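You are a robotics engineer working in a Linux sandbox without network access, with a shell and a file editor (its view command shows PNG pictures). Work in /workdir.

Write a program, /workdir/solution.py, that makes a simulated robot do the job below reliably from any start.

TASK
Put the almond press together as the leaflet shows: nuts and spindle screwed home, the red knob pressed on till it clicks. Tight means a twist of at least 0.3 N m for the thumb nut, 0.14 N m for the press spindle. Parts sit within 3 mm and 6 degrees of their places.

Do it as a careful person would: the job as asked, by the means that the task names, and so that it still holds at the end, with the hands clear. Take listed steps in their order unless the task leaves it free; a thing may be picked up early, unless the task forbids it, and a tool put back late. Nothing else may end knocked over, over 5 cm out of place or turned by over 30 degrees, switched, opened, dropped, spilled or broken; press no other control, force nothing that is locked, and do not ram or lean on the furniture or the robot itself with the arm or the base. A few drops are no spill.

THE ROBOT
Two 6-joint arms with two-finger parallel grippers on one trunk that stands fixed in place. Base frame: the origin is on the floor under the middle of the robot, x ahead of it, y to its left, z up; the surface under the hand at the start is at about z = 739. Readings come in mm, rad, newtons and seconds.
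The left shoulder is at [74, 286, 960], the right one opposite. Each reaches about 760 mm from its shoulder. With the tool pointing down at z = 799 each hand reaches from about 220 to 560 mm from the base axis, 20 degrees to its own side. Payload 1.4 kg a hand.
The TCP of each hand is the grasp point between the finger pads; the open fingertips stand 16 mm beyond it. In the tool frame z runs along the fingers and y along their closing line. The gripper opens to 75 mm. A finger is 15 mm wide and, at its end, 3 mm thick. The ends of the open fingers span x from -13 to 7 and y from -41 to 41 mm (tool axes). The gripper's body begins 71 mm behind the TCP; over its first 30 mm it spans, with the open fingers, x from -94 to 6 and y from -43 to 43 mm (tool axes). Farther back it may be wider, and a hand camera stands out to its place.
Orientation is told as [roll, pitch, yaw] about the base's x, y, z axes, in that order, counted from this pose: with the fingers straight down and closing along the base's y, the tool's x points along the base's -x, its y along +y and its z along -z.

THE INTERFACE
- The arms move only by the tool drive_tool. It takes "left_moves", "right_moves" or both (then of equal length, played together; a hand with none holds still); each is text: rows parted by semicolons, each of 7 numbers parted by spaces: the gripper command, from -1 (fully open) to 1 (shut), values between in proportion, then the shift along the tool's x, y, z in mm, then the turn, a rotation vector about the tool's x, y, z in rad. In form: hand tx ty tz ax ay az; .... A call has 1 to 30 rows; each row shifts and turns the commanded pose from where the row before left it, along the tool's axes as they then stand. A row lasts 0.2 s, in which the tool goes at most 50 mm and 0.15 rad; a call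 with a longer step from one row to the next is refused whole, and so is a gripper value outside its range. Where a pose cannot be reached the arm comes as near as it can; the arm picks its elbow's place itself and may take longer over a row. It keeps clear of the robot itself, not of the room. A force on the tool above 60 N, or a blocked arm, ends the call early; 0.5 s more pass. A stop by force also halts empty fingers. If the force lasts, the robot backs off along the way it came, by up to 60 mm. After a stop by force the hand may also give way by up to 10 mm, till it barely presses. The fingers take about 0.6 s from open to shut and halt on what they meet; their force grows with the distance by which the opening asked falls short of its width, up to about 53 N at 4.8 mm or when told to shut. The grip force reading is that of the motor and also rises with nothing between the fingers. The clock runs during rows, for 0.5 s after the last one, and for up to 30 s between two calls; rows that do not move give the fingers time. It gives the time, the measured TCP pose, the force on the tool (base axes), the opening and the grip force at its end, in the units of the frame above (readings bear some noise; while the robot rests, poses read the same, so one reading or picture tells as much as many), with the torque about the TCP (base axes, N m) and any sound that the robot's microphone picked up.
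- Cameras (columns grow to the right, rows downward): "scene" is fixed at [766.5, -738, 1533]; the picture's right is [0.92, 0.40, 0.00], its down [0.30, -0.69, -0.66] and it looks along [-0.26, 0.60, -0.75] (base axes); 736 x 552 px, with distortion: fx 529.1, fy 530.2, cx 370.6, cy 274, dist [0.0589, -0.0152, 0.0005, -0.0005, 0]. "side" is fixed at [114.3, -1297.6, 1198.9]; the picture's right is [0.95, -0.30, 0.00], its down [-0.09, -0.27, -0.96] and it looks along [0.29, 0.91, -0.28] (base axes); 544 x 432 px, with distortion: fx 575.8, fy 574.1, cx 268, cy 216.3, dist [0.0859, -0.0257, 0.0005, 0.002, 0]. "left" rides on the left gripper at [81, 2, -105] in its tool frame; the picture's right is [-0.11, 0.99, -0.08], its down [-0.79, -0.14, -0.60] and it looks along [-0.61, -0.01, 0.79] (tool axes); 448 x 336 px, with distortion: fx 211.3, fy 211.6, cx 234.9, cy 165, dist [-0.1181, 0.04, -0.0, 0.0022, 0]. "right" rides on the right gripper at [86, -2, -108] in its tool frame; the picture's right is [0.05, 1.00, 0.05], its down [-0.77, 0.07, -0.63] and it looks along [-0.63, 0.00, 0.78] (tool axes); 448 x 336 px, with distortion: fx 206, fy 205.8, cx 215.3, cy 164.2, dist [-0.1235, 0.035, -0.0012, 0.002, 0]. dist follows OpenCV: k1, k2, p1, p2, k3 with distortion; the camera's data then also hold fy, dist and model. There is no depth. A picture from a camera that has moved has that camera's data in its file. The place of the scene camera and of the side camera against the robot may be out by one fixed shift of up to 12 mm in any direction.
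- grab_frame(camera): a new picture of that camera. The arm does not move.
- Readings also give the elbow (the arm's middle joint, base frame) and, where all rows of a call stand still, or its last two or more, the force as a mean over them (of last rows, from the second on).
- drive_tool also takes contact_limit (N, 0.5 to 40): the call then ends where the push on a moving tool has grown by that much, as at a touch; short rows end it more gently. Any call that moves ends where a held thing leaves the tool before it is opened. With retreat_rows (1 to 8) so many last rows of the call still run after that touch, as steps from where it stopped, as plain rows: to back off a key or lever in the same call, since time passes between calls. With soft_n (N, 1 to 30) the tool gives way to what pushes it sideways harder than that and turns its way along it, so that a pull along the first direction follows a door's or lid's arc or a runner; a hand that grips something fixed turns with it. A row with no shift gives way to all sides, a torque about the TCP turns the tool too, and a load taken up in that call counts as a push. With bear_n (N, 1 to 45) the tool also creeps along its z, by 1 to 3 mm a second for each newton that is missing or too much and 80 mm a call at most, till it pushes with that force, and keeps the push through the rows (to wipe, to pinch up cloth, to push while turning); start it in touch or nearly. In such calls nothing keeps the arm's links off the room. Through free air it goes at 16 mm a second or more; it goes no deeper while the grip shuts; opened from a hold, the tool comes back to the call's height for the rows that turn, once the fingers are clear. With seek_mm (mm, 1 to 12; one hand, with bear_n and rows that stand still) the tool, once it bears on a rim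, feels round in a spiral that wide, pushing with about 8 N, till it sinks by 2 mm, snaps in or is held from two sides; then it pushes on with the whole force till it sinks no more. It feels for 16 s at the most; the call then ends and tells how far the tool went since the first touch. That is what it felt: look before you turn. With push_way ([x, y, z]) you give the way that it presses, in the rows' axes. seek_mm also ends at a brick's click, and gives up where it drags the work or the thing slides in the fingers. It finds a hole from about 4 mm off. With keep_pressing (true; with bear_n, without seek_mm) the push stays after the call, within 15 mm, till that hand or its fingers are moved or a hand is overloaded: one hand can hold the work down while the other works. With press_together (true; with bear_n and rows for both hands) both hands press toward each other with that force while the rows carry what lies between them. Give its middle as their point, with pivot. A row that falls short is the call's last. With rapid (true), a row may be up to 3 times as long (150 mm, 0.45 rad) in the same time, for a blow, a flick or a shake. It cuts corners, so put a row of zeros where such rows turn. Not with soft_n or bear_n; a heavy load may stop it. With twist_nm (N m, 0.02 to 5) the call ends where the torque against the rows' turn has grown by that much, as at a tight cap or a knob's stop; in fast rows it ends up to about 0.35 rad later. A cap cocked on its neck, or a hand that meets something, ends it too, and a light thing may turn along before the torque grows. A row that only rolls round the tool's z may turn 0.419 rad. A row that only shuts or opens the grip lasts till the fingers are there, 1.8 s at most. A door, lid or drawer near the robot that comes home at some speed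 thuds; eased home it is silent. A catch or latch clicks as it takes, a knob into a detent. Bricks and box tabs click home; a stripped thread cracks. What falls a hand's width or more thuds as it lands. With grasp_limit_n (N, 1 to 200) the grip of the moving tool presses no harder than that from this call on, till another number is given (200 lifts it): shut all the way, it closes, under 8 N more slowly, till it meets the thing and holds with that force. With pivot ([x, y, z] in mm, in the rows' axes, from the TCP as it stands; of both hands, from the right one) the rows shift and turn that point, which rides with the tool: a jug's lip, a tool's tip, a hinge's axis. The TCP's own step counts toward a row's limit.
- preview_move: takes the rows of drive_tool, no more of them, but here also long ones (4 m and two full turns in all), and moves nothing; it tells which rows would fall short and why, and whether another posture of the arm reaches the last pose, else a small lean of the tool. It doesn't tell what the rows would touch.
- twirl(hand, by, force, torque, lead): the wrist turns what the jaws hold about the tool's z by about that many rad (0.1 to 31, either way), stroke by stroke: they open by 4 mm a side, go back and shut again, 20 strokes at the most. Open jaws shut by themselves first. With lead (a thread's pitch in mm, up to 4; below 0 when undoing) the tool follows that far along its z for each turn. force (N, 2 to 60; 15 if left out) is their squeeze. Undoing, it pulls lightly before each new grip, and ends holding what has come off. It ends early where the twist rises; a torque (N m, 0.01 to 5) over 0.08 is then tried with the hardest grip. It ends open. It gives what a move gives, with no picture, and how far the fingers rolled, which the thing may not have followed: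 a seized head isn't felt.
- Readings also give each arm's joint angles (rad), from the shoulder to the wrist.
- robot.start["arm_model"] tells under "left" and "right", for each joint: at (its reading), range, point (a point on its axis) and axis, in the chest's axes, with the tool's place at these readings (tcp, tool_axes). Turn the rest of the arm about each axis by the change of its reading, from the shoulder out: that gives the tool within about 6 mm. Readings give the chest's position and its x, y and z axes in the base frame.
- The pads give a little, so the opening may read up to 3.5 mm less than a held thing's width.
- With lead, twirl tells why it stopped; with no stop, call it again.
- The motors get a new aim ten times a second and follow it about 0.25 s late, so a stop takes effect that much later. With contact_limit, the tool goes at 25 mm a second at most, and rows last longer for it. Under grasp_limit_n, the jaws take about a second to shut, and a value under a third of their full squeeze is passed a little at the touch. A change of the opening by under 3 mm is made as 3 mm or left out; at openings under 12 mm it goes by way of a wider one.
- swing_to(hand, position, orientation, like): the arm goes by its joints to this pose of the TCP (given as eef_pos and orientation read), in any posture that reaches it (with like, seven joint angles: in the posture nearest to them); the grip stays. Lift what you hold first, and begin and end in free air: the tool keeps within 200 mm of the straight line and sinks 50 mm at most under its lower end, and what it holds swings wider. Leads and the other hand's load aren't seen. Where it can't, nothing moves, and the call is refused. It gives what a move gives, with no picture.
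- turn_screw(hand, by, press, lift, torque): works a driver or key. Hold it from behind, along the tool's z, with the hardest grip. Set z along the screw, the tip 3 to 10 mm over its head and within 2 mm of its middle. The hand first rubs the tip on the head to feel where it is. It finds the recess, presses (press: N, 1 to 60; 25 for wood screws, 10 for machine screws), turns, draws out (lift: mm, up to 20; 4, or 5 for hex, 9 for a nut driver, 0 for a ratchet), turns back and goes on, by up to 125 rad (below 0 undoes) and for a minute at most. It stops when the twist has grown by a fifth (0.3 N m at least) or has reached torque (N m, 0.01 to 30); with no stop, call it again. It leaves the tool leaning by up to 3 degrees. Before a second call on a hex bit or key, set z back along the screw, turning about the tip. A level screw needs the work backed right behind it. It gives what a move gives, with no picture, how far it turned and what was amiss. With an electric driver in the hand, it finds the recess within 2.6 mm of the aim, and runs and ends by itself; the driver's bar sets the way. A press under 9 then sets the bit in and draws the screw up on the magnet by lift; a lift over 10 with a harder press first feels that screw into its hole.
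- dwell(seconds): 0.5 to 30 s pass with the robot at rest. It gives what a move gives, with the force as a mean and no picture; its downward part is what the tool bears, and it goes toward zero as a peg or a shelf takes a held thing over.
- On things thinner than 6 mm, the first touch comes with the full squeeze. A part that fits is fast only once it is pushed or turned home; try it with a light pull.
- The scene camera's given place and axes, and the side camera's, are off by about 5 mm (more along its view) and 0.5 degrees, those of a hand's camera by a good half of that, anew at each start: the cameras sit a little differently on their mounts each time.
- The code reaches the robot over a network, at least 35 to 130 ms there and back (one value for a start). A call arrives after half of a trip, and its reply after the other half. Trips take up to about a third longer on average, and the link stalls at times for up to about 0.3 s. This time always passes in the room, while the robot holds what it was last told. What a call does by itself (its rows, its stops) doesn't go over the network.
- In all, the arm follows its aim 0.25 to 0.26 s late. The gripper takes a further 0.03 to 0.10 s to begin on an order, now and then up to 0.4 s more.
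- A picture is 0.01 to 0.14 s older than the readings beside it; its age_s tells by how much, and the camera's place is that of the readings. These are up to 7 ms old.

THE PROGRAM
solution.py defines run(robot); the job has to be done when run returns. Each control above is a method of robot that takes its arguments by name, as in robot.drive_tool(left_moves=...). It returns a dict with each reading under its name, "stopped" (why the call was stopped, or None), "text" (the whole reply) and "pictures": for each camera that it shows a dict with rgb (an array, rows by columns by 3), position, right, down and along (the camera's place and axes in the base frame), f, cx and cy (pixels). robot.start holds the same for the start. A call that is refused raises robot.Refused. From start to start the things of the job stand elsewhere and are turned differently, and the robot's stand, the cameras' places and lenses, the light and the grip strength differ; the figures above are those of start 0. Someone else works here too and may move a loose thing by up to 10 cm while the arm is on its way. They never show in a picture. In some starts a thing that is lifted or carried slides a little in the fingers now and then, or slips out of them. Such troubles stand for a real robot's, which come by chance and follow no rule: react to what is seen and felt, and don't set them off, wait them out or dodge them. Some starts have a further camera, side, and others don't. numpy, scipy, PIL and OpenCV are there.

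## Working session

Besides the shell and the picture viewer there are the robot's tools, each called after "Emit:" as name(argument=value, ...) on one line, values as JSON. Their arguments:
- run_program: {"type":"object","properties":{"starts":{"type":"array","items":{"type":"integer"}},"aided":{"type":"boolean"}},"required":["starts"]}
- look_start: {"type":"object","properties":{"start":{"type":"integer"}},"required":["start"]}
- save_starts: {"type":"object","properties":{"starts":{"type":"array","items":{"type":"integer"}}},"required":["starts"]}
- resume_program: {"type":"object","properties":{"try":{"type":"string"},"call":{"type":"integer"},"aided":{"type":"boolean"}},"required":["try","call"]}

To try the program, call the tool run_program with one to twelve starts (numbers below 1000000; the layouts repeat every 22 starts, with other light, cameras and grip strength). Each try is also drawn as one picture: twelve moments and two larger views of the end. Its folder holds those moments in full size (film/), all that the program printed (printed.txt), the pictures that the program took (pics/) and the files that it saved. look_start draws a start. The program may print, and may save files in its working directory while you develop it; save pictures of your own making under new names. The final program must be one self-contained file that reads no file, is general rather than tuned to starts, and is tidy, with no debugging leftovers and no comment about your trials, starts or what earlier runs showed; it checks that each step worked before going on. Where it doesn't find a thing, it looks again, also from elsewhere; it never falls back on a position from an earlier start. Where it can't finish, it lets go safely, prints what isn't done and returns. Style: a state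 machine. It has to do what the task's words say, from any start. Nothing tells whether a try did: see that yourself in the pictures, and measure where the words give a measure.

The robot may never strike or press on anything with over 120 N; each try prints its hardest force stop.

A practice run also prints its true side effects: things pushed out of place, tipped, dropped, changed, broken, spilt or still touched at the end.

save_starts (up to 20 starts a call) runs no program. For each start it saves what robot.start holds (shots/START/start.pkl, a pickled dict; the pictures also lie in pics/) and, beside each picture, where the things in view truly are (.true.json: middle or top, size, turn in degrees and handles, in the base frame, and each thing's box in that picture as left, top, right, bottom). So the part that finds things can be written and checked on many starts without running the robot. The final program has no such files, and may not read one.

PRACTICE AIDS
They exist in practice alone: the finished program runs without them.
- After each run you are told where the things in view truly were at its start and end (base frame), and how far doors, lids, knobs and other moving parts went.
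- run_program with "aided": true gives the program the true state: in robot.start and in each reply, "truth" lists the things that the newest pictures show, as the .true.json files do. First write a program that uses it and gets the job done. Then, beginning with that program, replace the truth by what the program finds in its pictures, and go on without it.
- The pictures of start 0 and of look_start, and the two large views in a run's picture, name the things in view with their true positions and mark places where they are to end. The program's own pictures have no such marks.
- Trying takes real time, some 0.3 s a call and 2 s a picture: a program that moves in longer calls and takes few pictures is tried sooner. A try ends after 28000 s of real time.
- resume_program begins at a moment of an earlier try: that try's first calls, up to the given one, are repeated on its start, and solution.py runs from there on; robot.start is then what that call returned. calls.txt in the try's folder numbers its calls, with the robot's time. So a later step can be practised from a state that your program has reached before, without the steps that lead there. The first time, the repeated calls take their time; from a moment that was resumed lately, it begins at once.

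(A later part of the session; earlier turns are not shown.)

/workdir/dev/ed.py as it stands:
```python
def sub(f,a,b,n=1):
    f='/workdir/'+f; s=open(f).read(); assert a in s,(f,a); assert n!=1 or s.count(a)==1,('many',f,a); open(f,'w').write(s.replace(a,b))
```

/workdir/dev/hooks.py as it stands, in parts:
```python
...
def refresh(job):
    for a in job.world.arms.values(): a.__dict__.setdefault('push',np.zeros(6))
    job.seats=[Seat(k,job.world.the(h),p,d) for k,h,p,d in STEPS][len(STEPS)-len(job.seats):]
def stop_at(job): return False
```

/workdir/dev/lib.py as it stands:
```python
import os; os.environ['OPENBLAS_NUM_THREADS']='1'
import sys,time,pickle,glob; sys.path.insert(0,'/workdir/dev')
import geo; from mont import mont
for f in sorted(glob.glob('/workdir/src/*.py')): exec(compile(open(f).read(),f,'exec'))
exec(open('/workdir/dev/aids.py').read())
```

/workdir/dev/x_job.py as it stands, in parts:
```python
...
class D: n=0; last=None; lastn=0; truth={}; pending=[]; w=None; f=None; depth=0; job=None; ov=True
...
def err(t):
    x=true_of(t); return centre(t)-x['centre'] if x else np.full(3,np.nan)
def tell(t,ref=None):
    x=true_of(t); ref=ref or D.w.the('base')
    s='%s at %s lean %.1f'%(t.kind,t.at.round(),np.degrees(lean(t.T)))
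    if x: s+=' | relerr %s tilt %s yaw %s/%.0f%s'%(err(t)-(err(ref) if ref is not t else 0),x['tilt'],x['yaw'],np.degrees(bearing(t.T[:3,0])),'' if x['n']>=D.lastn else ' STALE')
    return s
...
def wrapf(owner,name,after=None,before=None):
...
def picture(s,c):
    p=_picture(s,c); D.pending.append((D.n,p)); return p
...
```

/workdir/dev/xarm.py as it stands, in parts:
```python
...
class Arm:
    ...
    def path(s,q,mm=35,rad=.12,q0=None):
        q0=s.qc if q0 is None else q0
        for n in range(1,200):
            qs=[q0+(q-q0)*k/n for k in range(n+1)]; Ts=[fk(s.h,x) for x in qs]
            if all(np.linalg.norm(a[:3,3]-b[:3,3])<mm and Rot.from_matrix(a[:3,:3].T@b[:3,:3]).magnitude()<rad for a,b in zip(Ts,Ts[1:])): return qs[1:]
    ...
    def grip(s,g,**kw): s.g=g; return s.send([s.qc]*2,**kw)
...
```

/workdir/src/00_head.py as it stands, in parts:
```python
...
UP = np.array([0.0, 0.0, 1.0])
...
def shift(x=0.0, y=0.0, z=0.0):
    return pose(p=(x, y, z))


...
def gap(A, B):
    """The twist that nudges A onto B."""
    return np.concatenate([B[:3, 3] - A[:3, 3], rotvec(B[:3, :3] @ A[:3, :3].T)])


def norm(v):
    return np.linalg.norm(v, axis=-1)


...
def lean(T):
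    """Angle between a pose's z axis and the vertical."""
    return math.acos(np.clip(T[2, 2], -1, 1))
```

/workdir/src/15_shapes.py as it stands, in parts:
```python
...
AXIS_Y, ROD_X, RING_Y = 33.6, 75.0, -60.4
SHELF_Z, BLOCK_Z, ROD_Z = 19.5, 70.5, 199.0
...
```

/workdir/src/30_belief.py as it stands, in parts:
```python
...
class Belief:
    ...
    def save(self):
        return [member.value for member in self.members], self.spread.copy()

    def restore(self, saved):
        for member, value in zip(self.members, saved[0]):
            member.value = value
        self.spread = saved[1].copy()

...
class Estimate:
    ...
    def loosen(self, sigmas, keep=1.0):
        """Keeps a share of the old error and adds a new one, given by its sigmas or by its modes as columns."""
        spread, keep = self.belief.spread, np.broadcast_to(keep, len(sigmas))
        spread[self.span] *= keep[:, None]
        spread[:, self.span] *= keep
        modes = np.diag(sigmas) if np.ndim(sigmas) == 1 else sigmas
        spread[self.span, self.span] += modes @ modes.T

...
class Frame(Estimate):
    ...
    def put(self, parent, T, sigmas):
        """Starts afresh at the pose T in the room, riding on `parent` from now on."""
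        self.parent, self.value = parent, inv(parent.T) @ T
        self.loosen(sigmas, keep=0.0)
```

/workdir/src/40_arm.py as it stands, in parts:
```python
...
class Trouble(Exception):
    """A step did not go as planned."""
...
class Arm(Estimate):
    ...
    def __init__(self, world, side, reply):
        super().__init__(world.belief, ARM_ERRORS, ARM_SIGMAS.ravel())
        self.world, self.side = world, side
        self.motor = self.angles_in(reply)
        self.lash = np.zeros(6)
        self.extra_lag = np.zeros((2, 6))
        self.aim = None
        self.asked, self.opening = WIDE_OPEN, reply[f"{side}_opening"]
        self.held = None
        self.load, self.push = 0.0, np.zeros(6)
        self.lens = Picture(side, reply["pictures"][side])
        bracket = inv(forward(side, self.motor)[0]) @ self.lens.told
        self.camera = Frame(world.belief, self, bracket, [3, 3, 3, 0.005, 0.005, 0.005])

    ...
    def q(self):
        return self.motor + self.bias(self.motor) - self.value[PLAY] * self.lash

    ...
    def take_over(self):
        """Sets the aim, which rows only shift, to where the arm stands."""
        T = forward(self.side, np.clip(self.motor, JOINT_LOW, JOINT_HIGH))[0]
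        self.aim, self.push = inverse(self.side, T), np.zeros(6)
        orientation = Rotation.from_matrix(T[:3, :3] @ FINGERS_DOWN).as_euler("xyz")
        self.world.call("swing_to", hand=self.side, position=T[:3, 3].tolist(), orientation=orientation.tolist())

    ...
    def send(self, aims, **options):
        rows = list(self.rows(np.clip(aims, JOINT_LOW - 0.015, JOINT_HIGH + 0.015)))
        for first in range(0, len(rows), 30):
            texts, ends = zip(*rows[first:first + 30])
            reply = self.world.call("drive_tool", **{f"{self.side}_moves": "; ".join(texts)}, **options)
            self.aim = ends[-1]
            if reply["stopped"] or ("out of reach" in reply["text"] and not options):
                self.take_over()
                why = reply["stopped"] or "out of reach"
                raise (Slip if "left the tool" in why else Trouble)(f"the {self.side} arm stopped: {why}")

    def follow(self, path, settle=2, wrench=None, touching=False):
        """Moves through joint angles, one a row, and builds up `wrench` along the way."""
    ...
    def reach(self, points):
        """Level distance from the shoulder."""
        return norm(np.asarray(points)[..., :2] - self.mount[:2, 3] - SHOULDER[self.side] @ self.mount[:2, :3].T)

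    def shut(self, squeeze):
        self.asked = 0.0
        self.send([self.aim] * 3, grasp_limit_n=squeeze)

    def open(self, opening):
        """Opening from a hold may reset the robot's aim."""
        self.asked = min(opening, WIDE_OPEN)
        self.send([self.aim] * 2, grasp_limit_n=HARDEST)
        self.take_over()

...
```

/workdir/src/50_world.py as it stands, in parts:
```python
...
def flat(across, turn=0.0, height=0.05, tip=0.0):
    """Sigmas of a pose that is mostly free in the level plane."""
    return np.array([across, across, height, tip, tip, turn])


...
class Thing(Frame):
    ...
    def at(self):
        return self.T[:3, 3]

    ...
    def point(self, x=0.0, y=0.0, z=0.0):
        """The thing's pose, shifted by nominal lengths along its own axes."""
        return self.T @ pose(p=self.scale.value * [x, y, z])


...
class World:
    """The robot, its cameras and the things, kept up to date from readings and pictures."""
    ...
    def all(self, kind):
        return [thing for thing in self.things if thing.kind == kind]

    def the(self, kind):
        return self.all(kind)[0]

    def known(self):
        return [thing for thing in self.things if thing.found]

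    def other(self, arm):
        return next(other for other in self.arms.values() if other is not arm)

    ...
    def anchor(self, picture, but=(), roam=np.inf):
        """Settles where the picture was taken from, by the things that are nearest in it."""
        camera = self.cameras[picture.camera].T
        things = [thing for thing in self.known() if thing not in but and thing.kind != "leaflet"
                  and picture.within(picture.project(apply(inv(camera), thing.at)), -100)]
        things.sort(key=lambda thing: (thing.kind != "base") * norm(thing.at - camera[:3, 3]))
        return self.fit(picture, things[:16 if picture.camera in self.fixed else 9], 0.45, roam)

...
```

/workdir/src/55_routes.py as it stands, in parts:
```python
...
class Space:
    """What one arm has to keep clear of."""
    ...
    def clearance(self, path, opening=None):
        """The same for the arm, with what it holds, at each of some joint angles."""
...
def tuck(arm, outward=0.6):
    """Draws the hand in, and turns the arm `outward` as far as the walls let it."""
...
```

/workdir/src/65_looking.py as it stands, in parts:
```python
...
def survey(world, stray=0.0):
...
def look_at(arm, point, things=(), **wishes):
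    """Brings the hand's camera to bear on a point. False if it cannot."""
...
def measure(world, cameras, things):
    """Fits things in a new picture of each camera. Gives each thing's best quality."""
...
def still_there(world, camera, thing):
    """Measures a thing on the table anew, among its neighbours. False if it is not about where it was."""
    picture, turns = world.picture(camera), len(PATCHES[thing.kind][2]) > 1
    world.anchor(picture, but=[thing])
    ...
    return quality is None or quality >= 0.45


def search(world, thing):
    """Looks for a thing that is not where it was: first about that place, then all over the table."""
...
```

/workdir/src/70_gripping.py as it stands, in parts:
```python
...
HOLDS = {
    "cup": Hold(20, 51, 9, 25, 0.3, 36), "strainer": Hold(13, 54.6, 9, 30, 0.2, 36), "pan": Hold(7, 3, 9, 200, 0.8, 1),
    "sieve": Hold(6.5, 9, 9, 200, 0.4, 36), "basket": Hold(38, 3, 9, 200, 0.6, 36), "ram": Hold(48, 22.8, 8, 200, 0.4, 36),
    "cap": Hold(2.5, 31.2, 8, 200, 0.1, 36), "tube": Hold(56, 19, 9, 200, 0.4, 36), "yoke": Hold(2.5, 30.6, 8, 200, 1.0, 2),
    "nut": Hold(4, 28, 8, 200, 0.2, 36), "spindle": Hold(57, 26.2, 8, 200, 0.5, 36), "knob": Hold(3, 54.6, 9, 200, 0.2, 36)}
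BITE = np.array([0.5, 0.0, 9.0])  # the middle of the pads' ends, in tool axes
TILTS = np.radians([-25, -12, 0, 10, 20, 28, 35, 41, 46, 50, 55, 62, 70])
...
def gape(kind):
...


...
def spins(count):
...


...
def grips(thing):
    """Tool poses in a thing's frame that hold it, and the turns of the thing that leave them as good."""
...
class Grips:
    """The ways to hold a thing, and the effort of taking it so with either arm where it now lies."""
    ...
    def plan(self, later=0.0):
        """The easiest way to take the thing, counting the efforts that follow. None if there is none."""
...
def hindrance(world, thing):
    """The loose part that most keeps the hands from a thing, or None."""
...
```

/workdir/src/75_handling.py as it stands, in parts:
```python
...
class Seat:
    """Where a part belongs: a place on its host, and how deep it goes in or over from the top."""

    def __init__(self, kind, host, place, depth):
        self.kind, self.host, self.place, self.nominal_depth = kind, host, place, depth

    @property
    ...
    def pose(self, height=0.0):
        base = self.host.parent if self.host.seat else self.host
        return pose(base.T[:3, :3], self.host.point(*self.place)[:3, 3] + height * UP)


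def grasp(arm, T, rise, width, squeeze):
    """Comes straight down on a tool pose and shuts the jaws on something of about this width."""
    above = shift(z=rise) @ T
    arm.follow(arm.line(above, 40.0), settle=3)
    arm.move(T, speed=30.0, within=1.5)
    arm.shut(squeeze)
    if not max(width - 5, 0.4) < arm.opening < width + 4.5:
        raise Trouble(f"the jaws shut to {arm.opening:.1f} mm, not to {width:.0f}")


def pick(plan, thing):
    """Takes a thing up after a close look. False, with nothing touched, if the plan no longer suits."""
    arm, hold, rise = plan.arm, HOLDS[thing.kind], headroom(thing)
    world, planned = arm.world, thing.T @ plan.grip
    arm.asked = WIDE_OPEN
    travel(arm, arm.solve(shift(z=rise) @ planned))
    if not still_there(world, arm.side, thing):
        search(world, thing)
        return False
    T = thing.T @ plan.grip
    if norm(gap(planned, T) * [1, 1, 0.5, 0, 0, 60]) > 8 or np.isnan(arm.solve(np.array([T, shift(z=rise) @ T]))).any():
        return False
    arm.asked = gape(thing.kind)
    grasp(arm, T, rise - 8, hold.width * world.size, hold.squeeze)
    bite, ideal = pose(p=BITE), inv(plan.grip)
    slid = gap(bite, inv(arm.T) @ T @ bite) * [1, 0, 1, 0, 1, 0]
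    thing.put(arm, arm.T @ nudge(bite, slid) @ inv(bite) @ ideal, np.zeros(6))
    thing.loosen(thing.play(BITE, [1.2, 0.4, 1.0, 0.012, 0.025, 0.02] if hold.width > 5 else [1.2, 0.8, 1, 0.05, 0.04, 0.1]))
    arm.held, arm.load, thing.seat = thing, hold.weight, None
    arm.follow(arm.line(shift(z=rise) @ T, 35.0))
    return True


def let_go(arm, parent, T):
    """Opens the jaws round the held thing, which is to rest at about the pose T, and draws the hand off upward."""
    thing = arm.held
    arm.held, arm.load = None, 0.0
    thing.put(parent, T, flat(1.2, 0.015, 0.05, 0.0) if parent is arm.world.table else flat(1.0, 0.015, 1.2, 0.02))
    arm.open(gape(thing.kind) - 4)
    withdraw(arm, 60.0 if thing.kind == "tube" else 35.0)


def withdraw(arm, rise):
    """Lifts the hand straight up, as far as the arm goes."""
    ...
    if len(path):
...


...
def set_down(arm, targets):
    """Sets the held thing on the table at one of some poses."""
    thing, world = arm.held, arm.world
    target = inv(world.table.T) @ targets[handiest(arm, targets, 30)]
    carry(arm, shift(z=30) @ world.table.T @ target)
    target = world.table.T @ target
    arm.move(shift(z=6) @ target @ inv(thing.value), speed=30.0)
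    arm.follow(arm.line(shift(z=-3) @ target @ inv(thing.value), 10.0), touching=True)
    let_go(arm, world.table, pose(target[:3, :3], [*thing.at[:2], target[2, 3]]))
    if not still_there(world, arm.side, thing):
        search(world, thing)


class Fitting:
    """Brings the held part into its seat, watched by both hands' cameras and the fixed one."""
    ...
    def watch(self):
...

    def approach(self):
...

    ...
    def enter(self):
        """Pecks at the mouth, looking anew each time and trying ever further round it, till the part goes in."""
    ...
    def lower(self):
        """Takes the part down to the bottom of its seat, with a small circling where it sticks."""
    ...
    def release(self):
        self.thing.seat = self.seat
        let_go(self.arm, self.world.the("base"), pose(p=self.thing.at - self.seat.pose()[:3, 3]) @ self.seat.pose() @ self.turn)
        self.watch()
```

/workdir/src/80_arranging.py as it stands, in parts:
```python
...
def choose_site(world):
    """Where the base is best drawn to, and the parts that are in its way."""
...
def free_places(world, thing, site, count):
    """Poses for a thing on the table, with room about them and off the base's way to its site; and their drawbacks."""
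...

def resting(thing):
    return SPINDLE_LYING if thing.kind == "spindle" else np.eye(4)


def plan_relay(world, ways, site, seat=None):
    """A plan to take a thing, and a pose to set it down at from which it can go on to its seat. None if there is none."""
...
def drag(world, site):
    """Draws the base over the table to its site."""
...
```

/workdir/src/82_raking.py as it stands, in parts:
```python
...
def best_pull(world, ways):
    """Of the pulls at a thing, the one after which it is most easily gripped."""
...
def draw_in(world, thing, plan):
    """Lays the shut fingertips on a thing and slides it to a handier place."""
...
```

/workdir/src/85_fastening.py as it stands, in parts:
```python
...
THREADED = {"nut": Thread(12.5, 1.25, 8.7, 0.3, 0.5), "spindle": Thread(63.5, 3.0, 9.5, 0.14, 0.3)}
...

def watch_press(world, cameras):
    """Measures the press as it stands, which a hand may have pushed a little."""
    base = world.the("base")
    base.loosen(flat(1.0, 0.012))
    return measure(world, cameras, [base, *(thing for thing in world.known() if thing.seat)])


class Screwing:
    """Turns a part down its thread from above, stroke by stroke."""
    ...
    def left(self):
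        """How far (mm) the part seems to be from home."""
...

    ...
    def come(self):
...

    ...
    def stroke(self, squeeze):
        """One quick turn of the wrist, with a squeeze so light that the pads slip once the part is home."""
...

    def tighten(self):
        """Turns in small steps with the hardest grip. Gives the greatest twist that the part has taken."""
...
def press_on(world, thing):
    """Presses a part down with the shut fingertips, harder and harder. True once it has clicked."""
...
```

```bash
cd /workdir; cat dev/t_plan.py; ls runs; ls ck | wc -l; df -h . | tail -1
```

```text
"""Dry run of the planners on the surveyed layouts."""
exec(open('/workdir/dev/lib.py').read()); exec(open('/workdir/dev/plot.py').read())
def tiltof(T): return round(np.degrees(np.arccos(-T[2,2])))
ims=[]
for i in map(int,sys.argv[1:]):
    w=pickle.load(open(f'/tmp/d{i}.pkl','rb'))[0]; w.walls=w.top.walls(); t0=time.time(); out=[]
    for t in w.things: t.seat=None
    base=w.the('base')
    try:
        for n in range(12):
            site,way=choose_site(w)
            if not way: break
            for t in way:
                r=plan_relay(w,Grips(w,t),site)
                if r: break
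            else: raise Trouble('cannot clear %s'%[t.kind for t in way])
            out.append('~%s'%t.kind); t.put(w.table,r[1],flat(1))
        out.append('site %s'%site[:2,3].round())
        poses, widths, drawbacks = (np.array(column) for column in zip(*handles(w.size)))
        for arm, width in itertools.product(w.arms.values(), set(widths)):
            spaces = Space(arm, alone=True), Space(arm, but=[base], extra=[base.body(site)], alone=True)
            costs = drawbacks[widths == width] + sum(effort(space, T @ poses[widths == width], 30 if width > 20 else 70, width + 18) for space, T in zip(spaces, (base.T, site)))
            if costs.min()<99: out.append('%s%d:%.1f'%(arm.side[0],width,costs.min()))
        old=base.T; base.put(w.table,site,flat(1)); im=topdown(w,[old],.3); cv2.putText(im,str(i),(5,20),0,.7,(255,0,0),2); ims.append(im)
        for kind,host,place,depth in STEPS:
            seat=Seat(kind,w.the(host),place,depth); t=next(t for t in w.all(kind) if not t.seat); s=kind+':'
            for n in range(6 if t.found and (kind in os.environ.get('K',kind)) else 0):
                g=Grips(w,t); f=g.fitting(seat); p=g.plan(f)
                if p: s+='%s%d/%.1f'%(p.arm.side[0],tiltof(p.grip),p.cost); break
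                if f.min()==np.inf: s+='NOFIT'; break
                r=plan_relay(w,g,site,seat)
                h=None if r or g.plan() else hindrance(w,t)
                if h:
                    r=plan_relay(w,Grips(w,h),site); s+='~'+h.kind+' '; h.put(w.table,r[1],flat(1)); continue
                if not r:
                    p=best_pull(w,g)
                    if p.cost==np.inf: s+='NORAKE'; break
                    s+='R(%s %.1f t%d L%d %d->%d)'%(p.arm.side[0],p.cost,tiltof(p.tool),norm(p.way),*remoteness(t,np.array([t.T,p.outcome]))); t.put(w.table,p.outcome,flat(1)); ims[-1]=np.minimum(ims[-1],topdown(w,[],.3)//2+127); continue
                s+='>%s%d/%.1f>'%(r[0].arm.side[0],tiltof(t.T@r[0].grip),r[0].cost); t.put(w.table,r[1],flat(1))
            out.append(s); t.put(base,seat.pose(),flat(1)); t.seat=seat; t.found=True
    except Trouble as e: out.append('TROUBLE %s'%e)
    print(i,'%.0fs'%(time.time()-t0),' '.join(out),flush=True)
mont(ims,4,'/workdir/v/a.png')
002_start18
003_start0
004_start11
005_start13
005_start18
005_start26
005_start9
006_start0
006_start1
006_start2
006_start3
007_start44
007_start45
007_start46
007_start47
007_start48
007_start49
008_start66
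008_start72
008_start73
008_start74
008_start75
008_start76
008_start77
008_start78
009_start79
009_start80
009_start81
009_start82
009_start83
009_start84
009_start85
010_start23
010_start28
011_start28
012_start28
013_start28
014_start28
015_start28
016_start28
017_start28
018_start28
019_start28
020_start28
021_start28
48
/dev/vda        252G   22G   60G  27% /
```

```bash
cd /workdir; cat > src/90_job.py <<'EOF'
# ---------------------------------------------------------------- the job

# The leaflet's steps: the part, what it goes on, its place there, and how deep it goes in or over.
STEPS = [
    ("cup", "base", (0, RING_Y, SHELF_Z + 1.3), 3), ("strainer", "cup", (0, 0, 21.5), 14),
    ("pan", "base", (0, AXIS_Y, BLOCK_Z + 1.2), 7), ("sieve", "pan", (0, 0, 4.5), 12), ("basket", "pan", (0, 0, 8), 8),
    ("ram", "basket", (0, 0, 0.5), 57), ("cap", "ram", (0, 0, 57), 8),
    *[("tube", "base", (x, AXIS_Y, BLOCK_Z + 1), 127.5) for x in (-ROD_X, ROD_X)], ("yoke", "base", (0, AXIS_Y, 172.7), 26.3),
    *[("nut", "base", (x, AXIS_Y, 193), 6) for x in (-ROD_X, ROD_X)],
    ("spindle", "yoke", (0, 0, -10.3), 30), ("knob", "spindle", (0, 0, 70.3), 9.3)]
PATIENCE = 70  # states that may pass without a step being ticked off


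class Job:
    """The state machine. Each state is a method that does its step, checks it and returns the next state."""

    def __init__(self, robot):
        self.world = world = World(robot)
        self.seats = [Seat(kind, world.the(host), place, depth) for kind, host, place, depth in STEPS]
        self.state, self.patience = self.look_round, PATIENCE
        self.site = self.thing = self.plan = self.stopover = self.trouble = None
        self.cameras, self.failures = [], 0

    def step(self):
        self.patience -= 1
        try:
            self.state = self.state() if self.patience > 0 else self.stand_back()
        except Trouble as trouble:
            self.state, self.trouble = self.recover, trouble

    def part(self):
        """The part for the leaflet's next step."""
        return next(thing for thing in self.world.all(self.seats[0].kind) if thing.seat in (None, self.seats[0]))

    def look_round(self):
        world = self.world
        for arm in world.arms.values():
            arm.take_over()
        for stray in (0.0, 0.3, 0.3):
            survey(world, stray)
            if world.known() == world.things:
                break
        for thing in (world.the("base"), self.part()):
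            if not thing.found:
                self.trouble = f"the {thing.kind} is not to be seen"
                return self.stand_back
        return self.make_room

    def make_room(self):
        """Clears the base's way to where the hands can work on it."""
        world, base = self.world, self.world.the("base")
        if not (base.found and self.part().found):
            return self.look_round
        self.site, in_way = choose_site(world)
        for self.thing in in_way:
            relay = plan_relay(world, Grips(world, self.thing), self.site)
            if relay:
                self.plan, self.stopover = relay
                return self.take
        if in_way:
            raise Trouble("the base's way cannot be cleared")
        return self.draw_base if norm(self.site[:3, 3] - base.at) > 0 else self.choose

    def draw_base(self):
        self.thing = self.world.the("base")
        drag(self.world, self.site)
        return self.make_room

    def choose(self):
        """Decides how the next part gets to its seat: at once, by a stopover, or after something has been shifted."""
        world, seat, self.thing = self.world, self.seats[0], self.part()
        ways = Grips(world, self.thing)
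        self.plan, self.stopover = ways.plan(ways.fitting(seat)), None
        if self.plan:
            return self.take
        relay = plan_relay(world, ways, self.site, seat)
        neighbour = None if ways.plan() else hindrance(world, self.thing)
        if neighbour:
            relay = plan_relay(world, Grips(world, neighbour), self.site)
        if not relay:
            self.plan = best_pull(world, ways)
            return self.pull
        self.thing, (self.plan, self.stopover) = neighbour or self.thing, relay
        return self.take

    def pull(self):
        draw_in(self.world, self.thing, self.plan)
        return self.make_room

    def take(self):
        tuck(self.world.other(self.plan.arm))
        self.failures = 0
        if not pick(self.plan, self.thing):
            return self.make_room
        return self.fit if self.stopover is None else self.put_aside

    def put_aside(self):
        arm = self.plan.arm
        set_down(arm, spare_places(arm) if self.failures else self.stopover @ grips(self.thing)[1])
        return self.make_room

    def fit(self):
        base = self.world.the("base")
        if not still_there(self.world, "scene", base):
            search(self.world, base)
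        fitting = Fitting(self.plan.arm, self.seats[0])
        fitting.approach()
        fitting.enter()
        fitting.lower()
        fitting.release()
        self.cameras = fitting.cameras
        return self.check

    def check(self):
        """Sees whether the part sits right. One that is ajar is taken up again."""
        thing, cameras, self.cameras = self.thing, self.cameras, []
        if not inspect(self.world, thing, cameras):
            thing.seat = None
            return self.locate
        if not thing.seat.holds(thing):
            return self.make_room
        return self.screw if thing.kind in THREADED else self.press if thing.kind == "knob" else self.tick_off

    def screw(self):
        screwing = Screwing(self.world, self.thing)
        thread, strokes = screwing.thread, screwing.thread.travel / screwing.advance
        screwing.come()
        for count in range(int(2 * strokes) + 6):
            if screwing.left() > 0 and count < 2 * strokes:
                screwing.stroke(12 if count < strokes + 3 else 24)
            elif screwing.tighten() > thread.tight + 0.04:
                withdraw(screwing.arm, 35)
                return self.tick_off
        raise Trouble(f"the {self.thing.kind} does not get tight")

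    def press(self):
        if not press_on(self.world, self.thing):
            raise Trouble("the knob has not clicked")
        return self.tick_off

    def tick_off(self):
        self.seats.pop(0)
        self.world.heard, self.patience, self.thing = "", PATIENCE, None
        return self.make_room if self.seats else self.stand_back

    def recover(self):
        """Gets the hands into free air. A part that is still held gets a second try, and then a new grip."""
        self.failures += 1
        for arm in self.world.arms.values():
            back_off(arm)
        if any(arm.held for arm in self.world.arms.values()):
            return self.fit if self.stopover is None and self.failures < 2 else self.put_aside
        return self.make_room if not self.thing else self.check if self.thing.seat else self.locate

    def locate(self):
        """Finds a thing that may have got anywhere, its own seat included."""
        thing, seat = self.thing, self.seats[0]
        if thing is self.part() and thing.parent is self.world.table and norm((thing.at - seat.pose()[:3, 3])[:2]) < 15:
            seat.take(thing)
            return self.check
        search(self.world, thing)
        return self.make_room

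    def stand_back(self):
        for arm in self.world.arms.values():
            with contextlib.suppress(Trouble):
                if arm.held:
                    set_down(arm, spare_places(arm))
            with contextlib.suppress(Trouble):
                back_off(arm)
                tuck(arm)
        if self.seats:
            print(f"Not fitted: {', '.join(seat.kind for seat in self.seats)}. Last trouble: {self.trouble}.")


def run(robot):
    job = Job(robot)
    while job.state:
        job.step()
EOF
python3 - <<'EOF'
import sys; sys.path.insert(0,'/workdir/dev')
from ed import sub
f='/workdir/src/75_handling.py'
sub(f,'''        return pose(base.T[:3, :3], self.host.point(*self.place)[:3, 3] + height * UP)
''','''        return pose(base.T[:3, :3], self.host.point(*self.place)[:3, 3] + height * UP)

    def nearest(self, thing):
        """Of the like poses that a part can have here, the one nearest to its own."""
        return min(self.pose() @ spins(HOLDS[self.kind].turns), key=lambda T: norm(gap(T, thing.T)[3:]))

    def take(self, thing):
        """Notes that a part has been left here, and may have sunk the rest of its way."""
        T = self.nearest(thing)
        x, y, height = thing.at - T[:3, 3]
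        thing.seat = self
        thing.put(self.host.parent if self.host.seat else self.host, shift(x / 2, y / 2, np.clip(height / 3, 0, 5)) @ T,
                  flat(1.2 + math.hypot(x, y) / 3, 0.03, np.clip(height / 3, 1.5, 5), 0.025))

    def holds(self, thing):
        miss = gap(self.nearest(thing), thing.T)
        return norm(miss[:2]) < 3 and miss[2] < 3 and norm(miss[3:5]) < 0.09 and abs(miss[5]) < 0.09
''')
sub(f,'''    arm.asked = gape(thing.kind)
    grasp(arm, T, rise - 8, hold.width * world.size, hold.squeeze)
''','''    arm.asked = gape(thing.kind)
    grasp(arm, T, rise - 8, (HEAD_HEIGHT if abs(plan.grip[2, 1]) > 0.7 else hold.width) * world.size, hold.squeeze)
''')
sub(f,'''def let_go(arm, parent, T):
    """Opens the jaws round the held thing, which is to rest at about the pose T, and draws the hand off upward."""
    thing = arm.held
    arm.held, arm.load = None, 0.0
    thing.put(parent, T, flat(1.2, 0.015, 0.05, 0.0) if parent is arm.world.table else flat(1.0, 0.015, 1.2, 0.02))
    arm.open(gape(thing.kind) - 4)
    withdraw(arm, 60.0 if thing.kind == "tube" else 35.0)
''','''def let_go(arm):
    """Opens the jaws round the held thing and draws the hand off upward."""
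    kind, arm.held, arm.load = arm.held.kind, None, 0.0
    arm.open(gape(kind) - 4)
    withdraw(arm, 60.0 if kind == "tube" else 35.0)


def back_off(arm):
    """Lifts the hand off whatever it is at, with the jaws opened unless they still hold a part."""
    if arm.held and (arm.slipped or arm.opening < 0.3):
        arm.held.put(arm.world.table, arm.held.T, np.zeros(6))
        arm.held, arm.load = None, 0.0
    arm.take_over()
    if not arm.held and arm.asked < 10:
        arm.open(arm.opening + 16)
    for _ in range(5):
        if Space(arm).clearance(arm.q[None])[0] < 12:
            withdraw(arm, 35)
''')
sub(f,'''    let_go(arm, world.table, pose(target[:3, :3], [*thing.at[:2], target[2, 3]]))
''','''    thing.put(world.table, pose(target[:3, :3], [*thing.at[:2], target[2, 3]]), flat(1.2, 0.015))
    let_go(arm)
''')
sub(f,'''        self.thing.seat = self.seat
        let_go(self.arm, self.world.the("base"), pose(p=self.thing.at - self.seat.pose()[:3, 3]) @ self.seat.pose() @ self.turn)
        self.watch()
''','''        self.seat.take(self.thing)
        let_go(self.arm)


def watch_press(world, cameras):
    """Measures the press as it stands, which a hand may have pushed a little."""
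    base = world.the("base")
    base.loosen(flat(1.0, 0.012))
    return measure(world, cameras, [base, *(thing for thing in world.known() if thing.seat)])


def inspect(world, thing, cameras):
    """Measures a part at its seat, and again from new places unless it plainly sits right. False if it isn't there."""
    if cameras and watch_press(world, cameras)[thing] >= 0.5 and thing.seat.holds(thing):
        return True
    near, far = sorted(world.arms.values(), key=lambda arm: arm.reach(thing.at))
    tuck(far)
    look_at(near, thing.at, [thing])
    look_at(far, thing.at, [thing], unlike=near.camera.T[:3, 3])
    thing.loosen(flat(2.0, 0.05, 2.5, 0.05))
    return watch_press(world, [near.side, far.side, "scene"])[thing] >= 0.4
''')
f='/workdir/src/85_fastening.py'
sub(f,'''def watch_press(world, cameras):
    """Measures the press as it stands, which a hand may have pushed a little."""
    base = world.the("base")
    base.loosen(flat(1.0, 0.012))
    return measure(world, cameras, [base, *(thing for thing in world.known() if thing.seat)])


''','')
f='/workdir/src/70_gripping.py'
sub(f,'''BITE = np''','''HEAD_HEIGHT = 14.0  # of the spindle, between the flats of its head
BITE = np''')
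f='/workdir/src/80_arranging.py'
sub(f,'''def resting(thing):''','''def spare_places(arm):
    """Poses at which the held thing may be got rid of."""
    places, _ = free_places(arm.world, arm.held, arm.world.the("base").T, 300)
    return places


def resting(thing):''')
f='/workdir/src/40_arm.py'
sub(f,'''        self.held = None
''','''        self.held, self.slipped = None, False
''')
sub(f,'''                self.take_over()
                why = reply["stopped"] or "out of reach"
                raise (Slip if "left the tool" in why else Trouble)(f"the {self.side} arm stopped: {why}")''','''                why = reply["stopped"] or "out of reach"
                self.slipped = "left the tool" in why
                self.take_over()
                raise (Slip if self.slipped else Trouble)(f"the {self.side} arm stopped: {why}")''')
sub(f,'''        self.asked = 0.0
''','''        self.asked, self.slipped = 0.0, False
''')
EOF
cat >> dev/hooks.py <<'EOF'
wrapf(G,'inspect',lambda r,w,t,c:(r,t.seat.holds(t),'miss',gap(t.seat.nearest(t),t.T)*[1,1,1,57,57,57],tell(t,t.seat.host)))
wrapf(G,'draw_in',lambda r,w,t,p:'want %s'%p.outcome[:2,3],lambda w,t,p:'%s %s way %s tilt %.0f'%(tell(t),p.arm.side,p.way,180-np.degrees(lean(p.tool))))
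wrapf(G,'set_down',lambda r,a,t:tell(D.job.thing))
wrapf(Job,'recover',None,lambda j:'TROUBLE %s'%j.trouble)
def _sceneq(j):
    w=j.world; p=w.picture('scene'); sv=w.belief.save(); q=w.anchor(p); w.belief.restore(sv)
    return 'SQ '+' '.join('%s:%.2f:%.0f'%(t.kind,v,norm((err(t)-err(w.the('base')))[:2])) for t,v in q.items() if not t.seat)
wrapf(Job,'choose',None,_sceneq)
EOF
sed -i 's/== choose\\|/== choose\\|SQ \\|choose_site\\|== make_room\\|/' dev/l.sh; cat dev/l.sh | tail -1 | cut -c1-260; python3 dev/build.py dev/x_job.py
```

```text
awk -v a=${2:-0} -v b=${3:-99999} '($1+0>=a && $1+0<=b) || /Trouble|Error/' /workdir/runs/$1*/dev.log | grep -v '^ *File\|^ *[~^]\|< measure.*cup\|track\|== choose\|SQ \|choose_site\|== make_room\|look_at' | sed -E 's/ M \[[^]]*\]//; s/ at \[[^]]*\]//; s/ yaw 
2480 linesTraceback (most recent call last):
  File "<stdin>", line 4, in <module>
  File "/workdir/dev/ed.py", line 2, in sub
    f='/workdir/'+f; s=open(f).read(); assert a in s,(f,a); assert n!=1 or s.count(a)==1,('many',f,a); open(f,'w').write(s.replace(a,b))
                       ~~~~^^^
FileNotFoundError: [Errno 2] No such file or directory: '/workdir//workdir/src/75_handling.py'
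```

```bash
cd /workdir; sed -i "s#f='/workdir/'+f;#f=f if f[0]=='/' else '/workdir/'+f;#" dev/ed.py; ls -t /tmp/bash_jobs.*/ | head -3; d=$(ls -td /tmp/bash_jobs.*/* | sed -n 2p); ls $d; grep -l "def back_off" /tmp/bash_jobs.*/*/* 2>/dev/null | head
```

```text
2e8805ebf3b1
ck
dev
pics
runs
shots
solution.py
src
start0
v
```

```bash
cd /workdir; python3 - <<'EOF'
import sys; sys.path.insert(0,'/workdir/dev')
from ed import sub
f='src/75_handling.py'
sub(f,'''        base = self.host.parent if self.host.seat else self.host
        return pose(base.T[:3, :3], self.host.point(*self.place)[:3, 3] + height * UP)
''','''        return pose(self.base.T[:3, :3], self.host.point(*self.place)[:3, 3] + height * UP)

    def nearest(self, thing):
        """Of the like poses that a part can have here, the one nearest to its own."""
        return min(self.pose() @ spins(HOLDS[self.kind].turns), key=lambda T: norm(gap(T, thing.T)[3:]))

    def take(self, thing):
        """Notes that a part has been left here, and may have sunk the rest of its way."""
        T = self.nearest(thing)
        x, y, height = thing.at - T[:3, 3]
        thing.seat = self
        thing.put(self.base, shift(x / 2, y / 2, np.clip(height / 3, 0, 5)) @ T,
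                  flat(1.2 + math.hypot(x, y) / 3, 0.03, np.clip(height / 3, 1.5, 5), 0.025))

    def holds(self, thing):
        miss = gap(self.nearest(thing), thing.T)
        return norm(miss[:2]) < 3 and miss[2] < 3 and norm(miss[3:5]) < 0.09 and abs(miss[5]) < 0.09
''')
sub(f,'''    def __init__(self, kind, host, place, depth):
        self.kind, self.host, self.place, self.nominal_depth = kind, host, place, depth
''','''    def __init__(self, world, kind, host, place, depth):
        self.base, self.host = world.the("base"), world.the(host)
        self.kind, self.place, self.nominal_depth = kind, place, depth
''')
sub('src/90_job.py','[Seat(kind, world.the(host), place, depth) for kind, host, place, depth in STEPS]','[Seat(world, *step) for step in STEPS]')
sub('dev/hooks.py','Seat(k,job.world.the(h),p,d)','Seat(job.world,k,h,p,d)')
sub('dev/t_plan.py','Seat(kind,w.the(host),place,depth)','Seat(w,kind,host,place,depth)')
sub(f,'''    grasp(arm, T, rise - 8, hold.width * world.size, hold.squeeze)
''','''    grasp(arm, T, rise - 8, (HEAD_HEIGHT if abs(plan.grip[2, 1]) > 0.7 else hold.width) * world.size, hold.squeeze)
''')
sub(f,'''def let_go(arm, parent, T):
    """Opens the jaws round the held thing, which is to rest at about the pose T, and draws the hand off upward."""
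    thing = arm.held
    arm.held, arm.load = None, 0.0
    thing.put(parent, T, flat(1.2, 0.015, 0.05, 0.0) if parent is arm.world.table else flat(1.0, 0.015, 1.2, 0.02))
    arm.open(gape(thing.kind) - 4)
    withdraw(arm, 60.0 if thing.kind == "tube" else 35.0)
''','''def let_go(arm):
    """Opens the jaws round the held thing and draws the hand off upward."""
    kind, arm.held, arm.load = arm.held.kind, None, 0.0
    arm.open(gape(kind) - 4)
    withdraw(arm, 60.0 if kind == "tube" else 35.0)


def back_off(arm):
    """Lifts the hand off whatever it is at, with the jaws opened unless they still hold a part."""
    if arm.held and (arm.slipped or arm.opening < 0.3):
        arm.held.put(arm.world.table, arm.held.T, np.zeros(6))
        arm.held, arm.load = None, 0.0
    arm.take_over()
    if not arm.held and arm.asked < 10:
        arm.open(arm.opening + 16)
    for _ in range(5):
        if Space(arm).clearance(arm.q[None])[0] < 12:
            withdraw(arm, 35)
''')
sub(f,'''    let_go(arm, world.table, pose(target[:3, :3], [*thing.at[:2], target[2, 3]]))
''','''    thing.put(world.table, pose(target[:3, :3], [*thing.at[:2], target[2, 3]]), flat(1.2, 0.015))
    let_go(arm)
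''')
sub(f,'''        self.thing.seat = self.seat
        let_go(self.arm, self.world.the("base"), pose(p=self.thing.at - self.seat.pose()[:3, 3]) @ self.seat.pose() @ self.turn)
        self.watch()
''','''        self.seat.take(self.thing)
        let_go(self.arm)


def watch_press(world, cameras):
    """Measures the press as it stands, which a hand may have pushed a little."""
    base = world.the("base")
    base.loosen(flat(1.0, 0.012))
    return measure(world, cameras, [base, *(thing for thing in world.known() if thing.seat)])


def inspect(world, thing, cameras):
    """Measures a part at its seat, and again from new places unless it plainly sits right. False if it isn't there."""
    if cameras and watch_press(world, cameras)[thing] >= 0.5 and thing.seat.holds(thing):
        return True
    near, far = sorted(world.arms.values(), key=lambda arm: arm.reach(thing.at))
    tuck(far)
    look_at(near, thing.at, [thing])
    look_at(far, thing.at, [thing], unlike=near.camera.T[:3, 3])
    thing.loosen(flat(2.0, 0.05, 2.5, 0.05))
    return watch_press(world, [near.side, far.side, "scene"])[thing] >= 0.4
''')
f='src/85_fastening.py'
sub(f,'''def watch_press(world, cameras):
    """Measures the press as it stands, which a hand may have pushed a little."""
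    base = world.the("base")
    base.loosen(flat(1.0, 0.012))
    return measure(world, cameras, [base, *(thing for thing in world.known() if thing.seat)])


''','')
sub('src/70_gripping.py','''BITE = np''','''HEAD_HEIGHT = 14.0  # of the spindle, between the flats of its head
BITE = np''')
sub('src/80_arranging.py','''def resting(thing):''','''def spare_places(arm):
    """Poses at which the held thing may be got rid of."""
    return free_places(arm.world, arm.held, arm.world.the("base").T, 300)[0]


def resting(thing):''')
f='src/40_arm.py'
sub(f,'''        self.held = None
''','''        self.held, self.slipped = None, False
''')
sub(f,'''                self.take_over()
                why = reply["stopped"] or "out of reach"
                raise (Slip if "left the tool" in why else Trouble)(f"the {self.side} arm stopped: {why}")''','''                why = reply["stopped"] or "out of reach"
                self.slipped = "left the tool" in why
                self.take_over()
                raise (Slip if self.slipped else Trouble)(f"the {self.side} arm stopped: {why}")''')
sub(f,'''        self.asked = 0.0
''','''        self.asked, self.slipped = 0.0, False
''')
EOF
python3 dev/build.py dev/x_job.py; rm ck/*; python3 -m pyflakes solution.py 2>&1 | head
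```

```text
2526 lines
python3.13: No module named pyflakes
```

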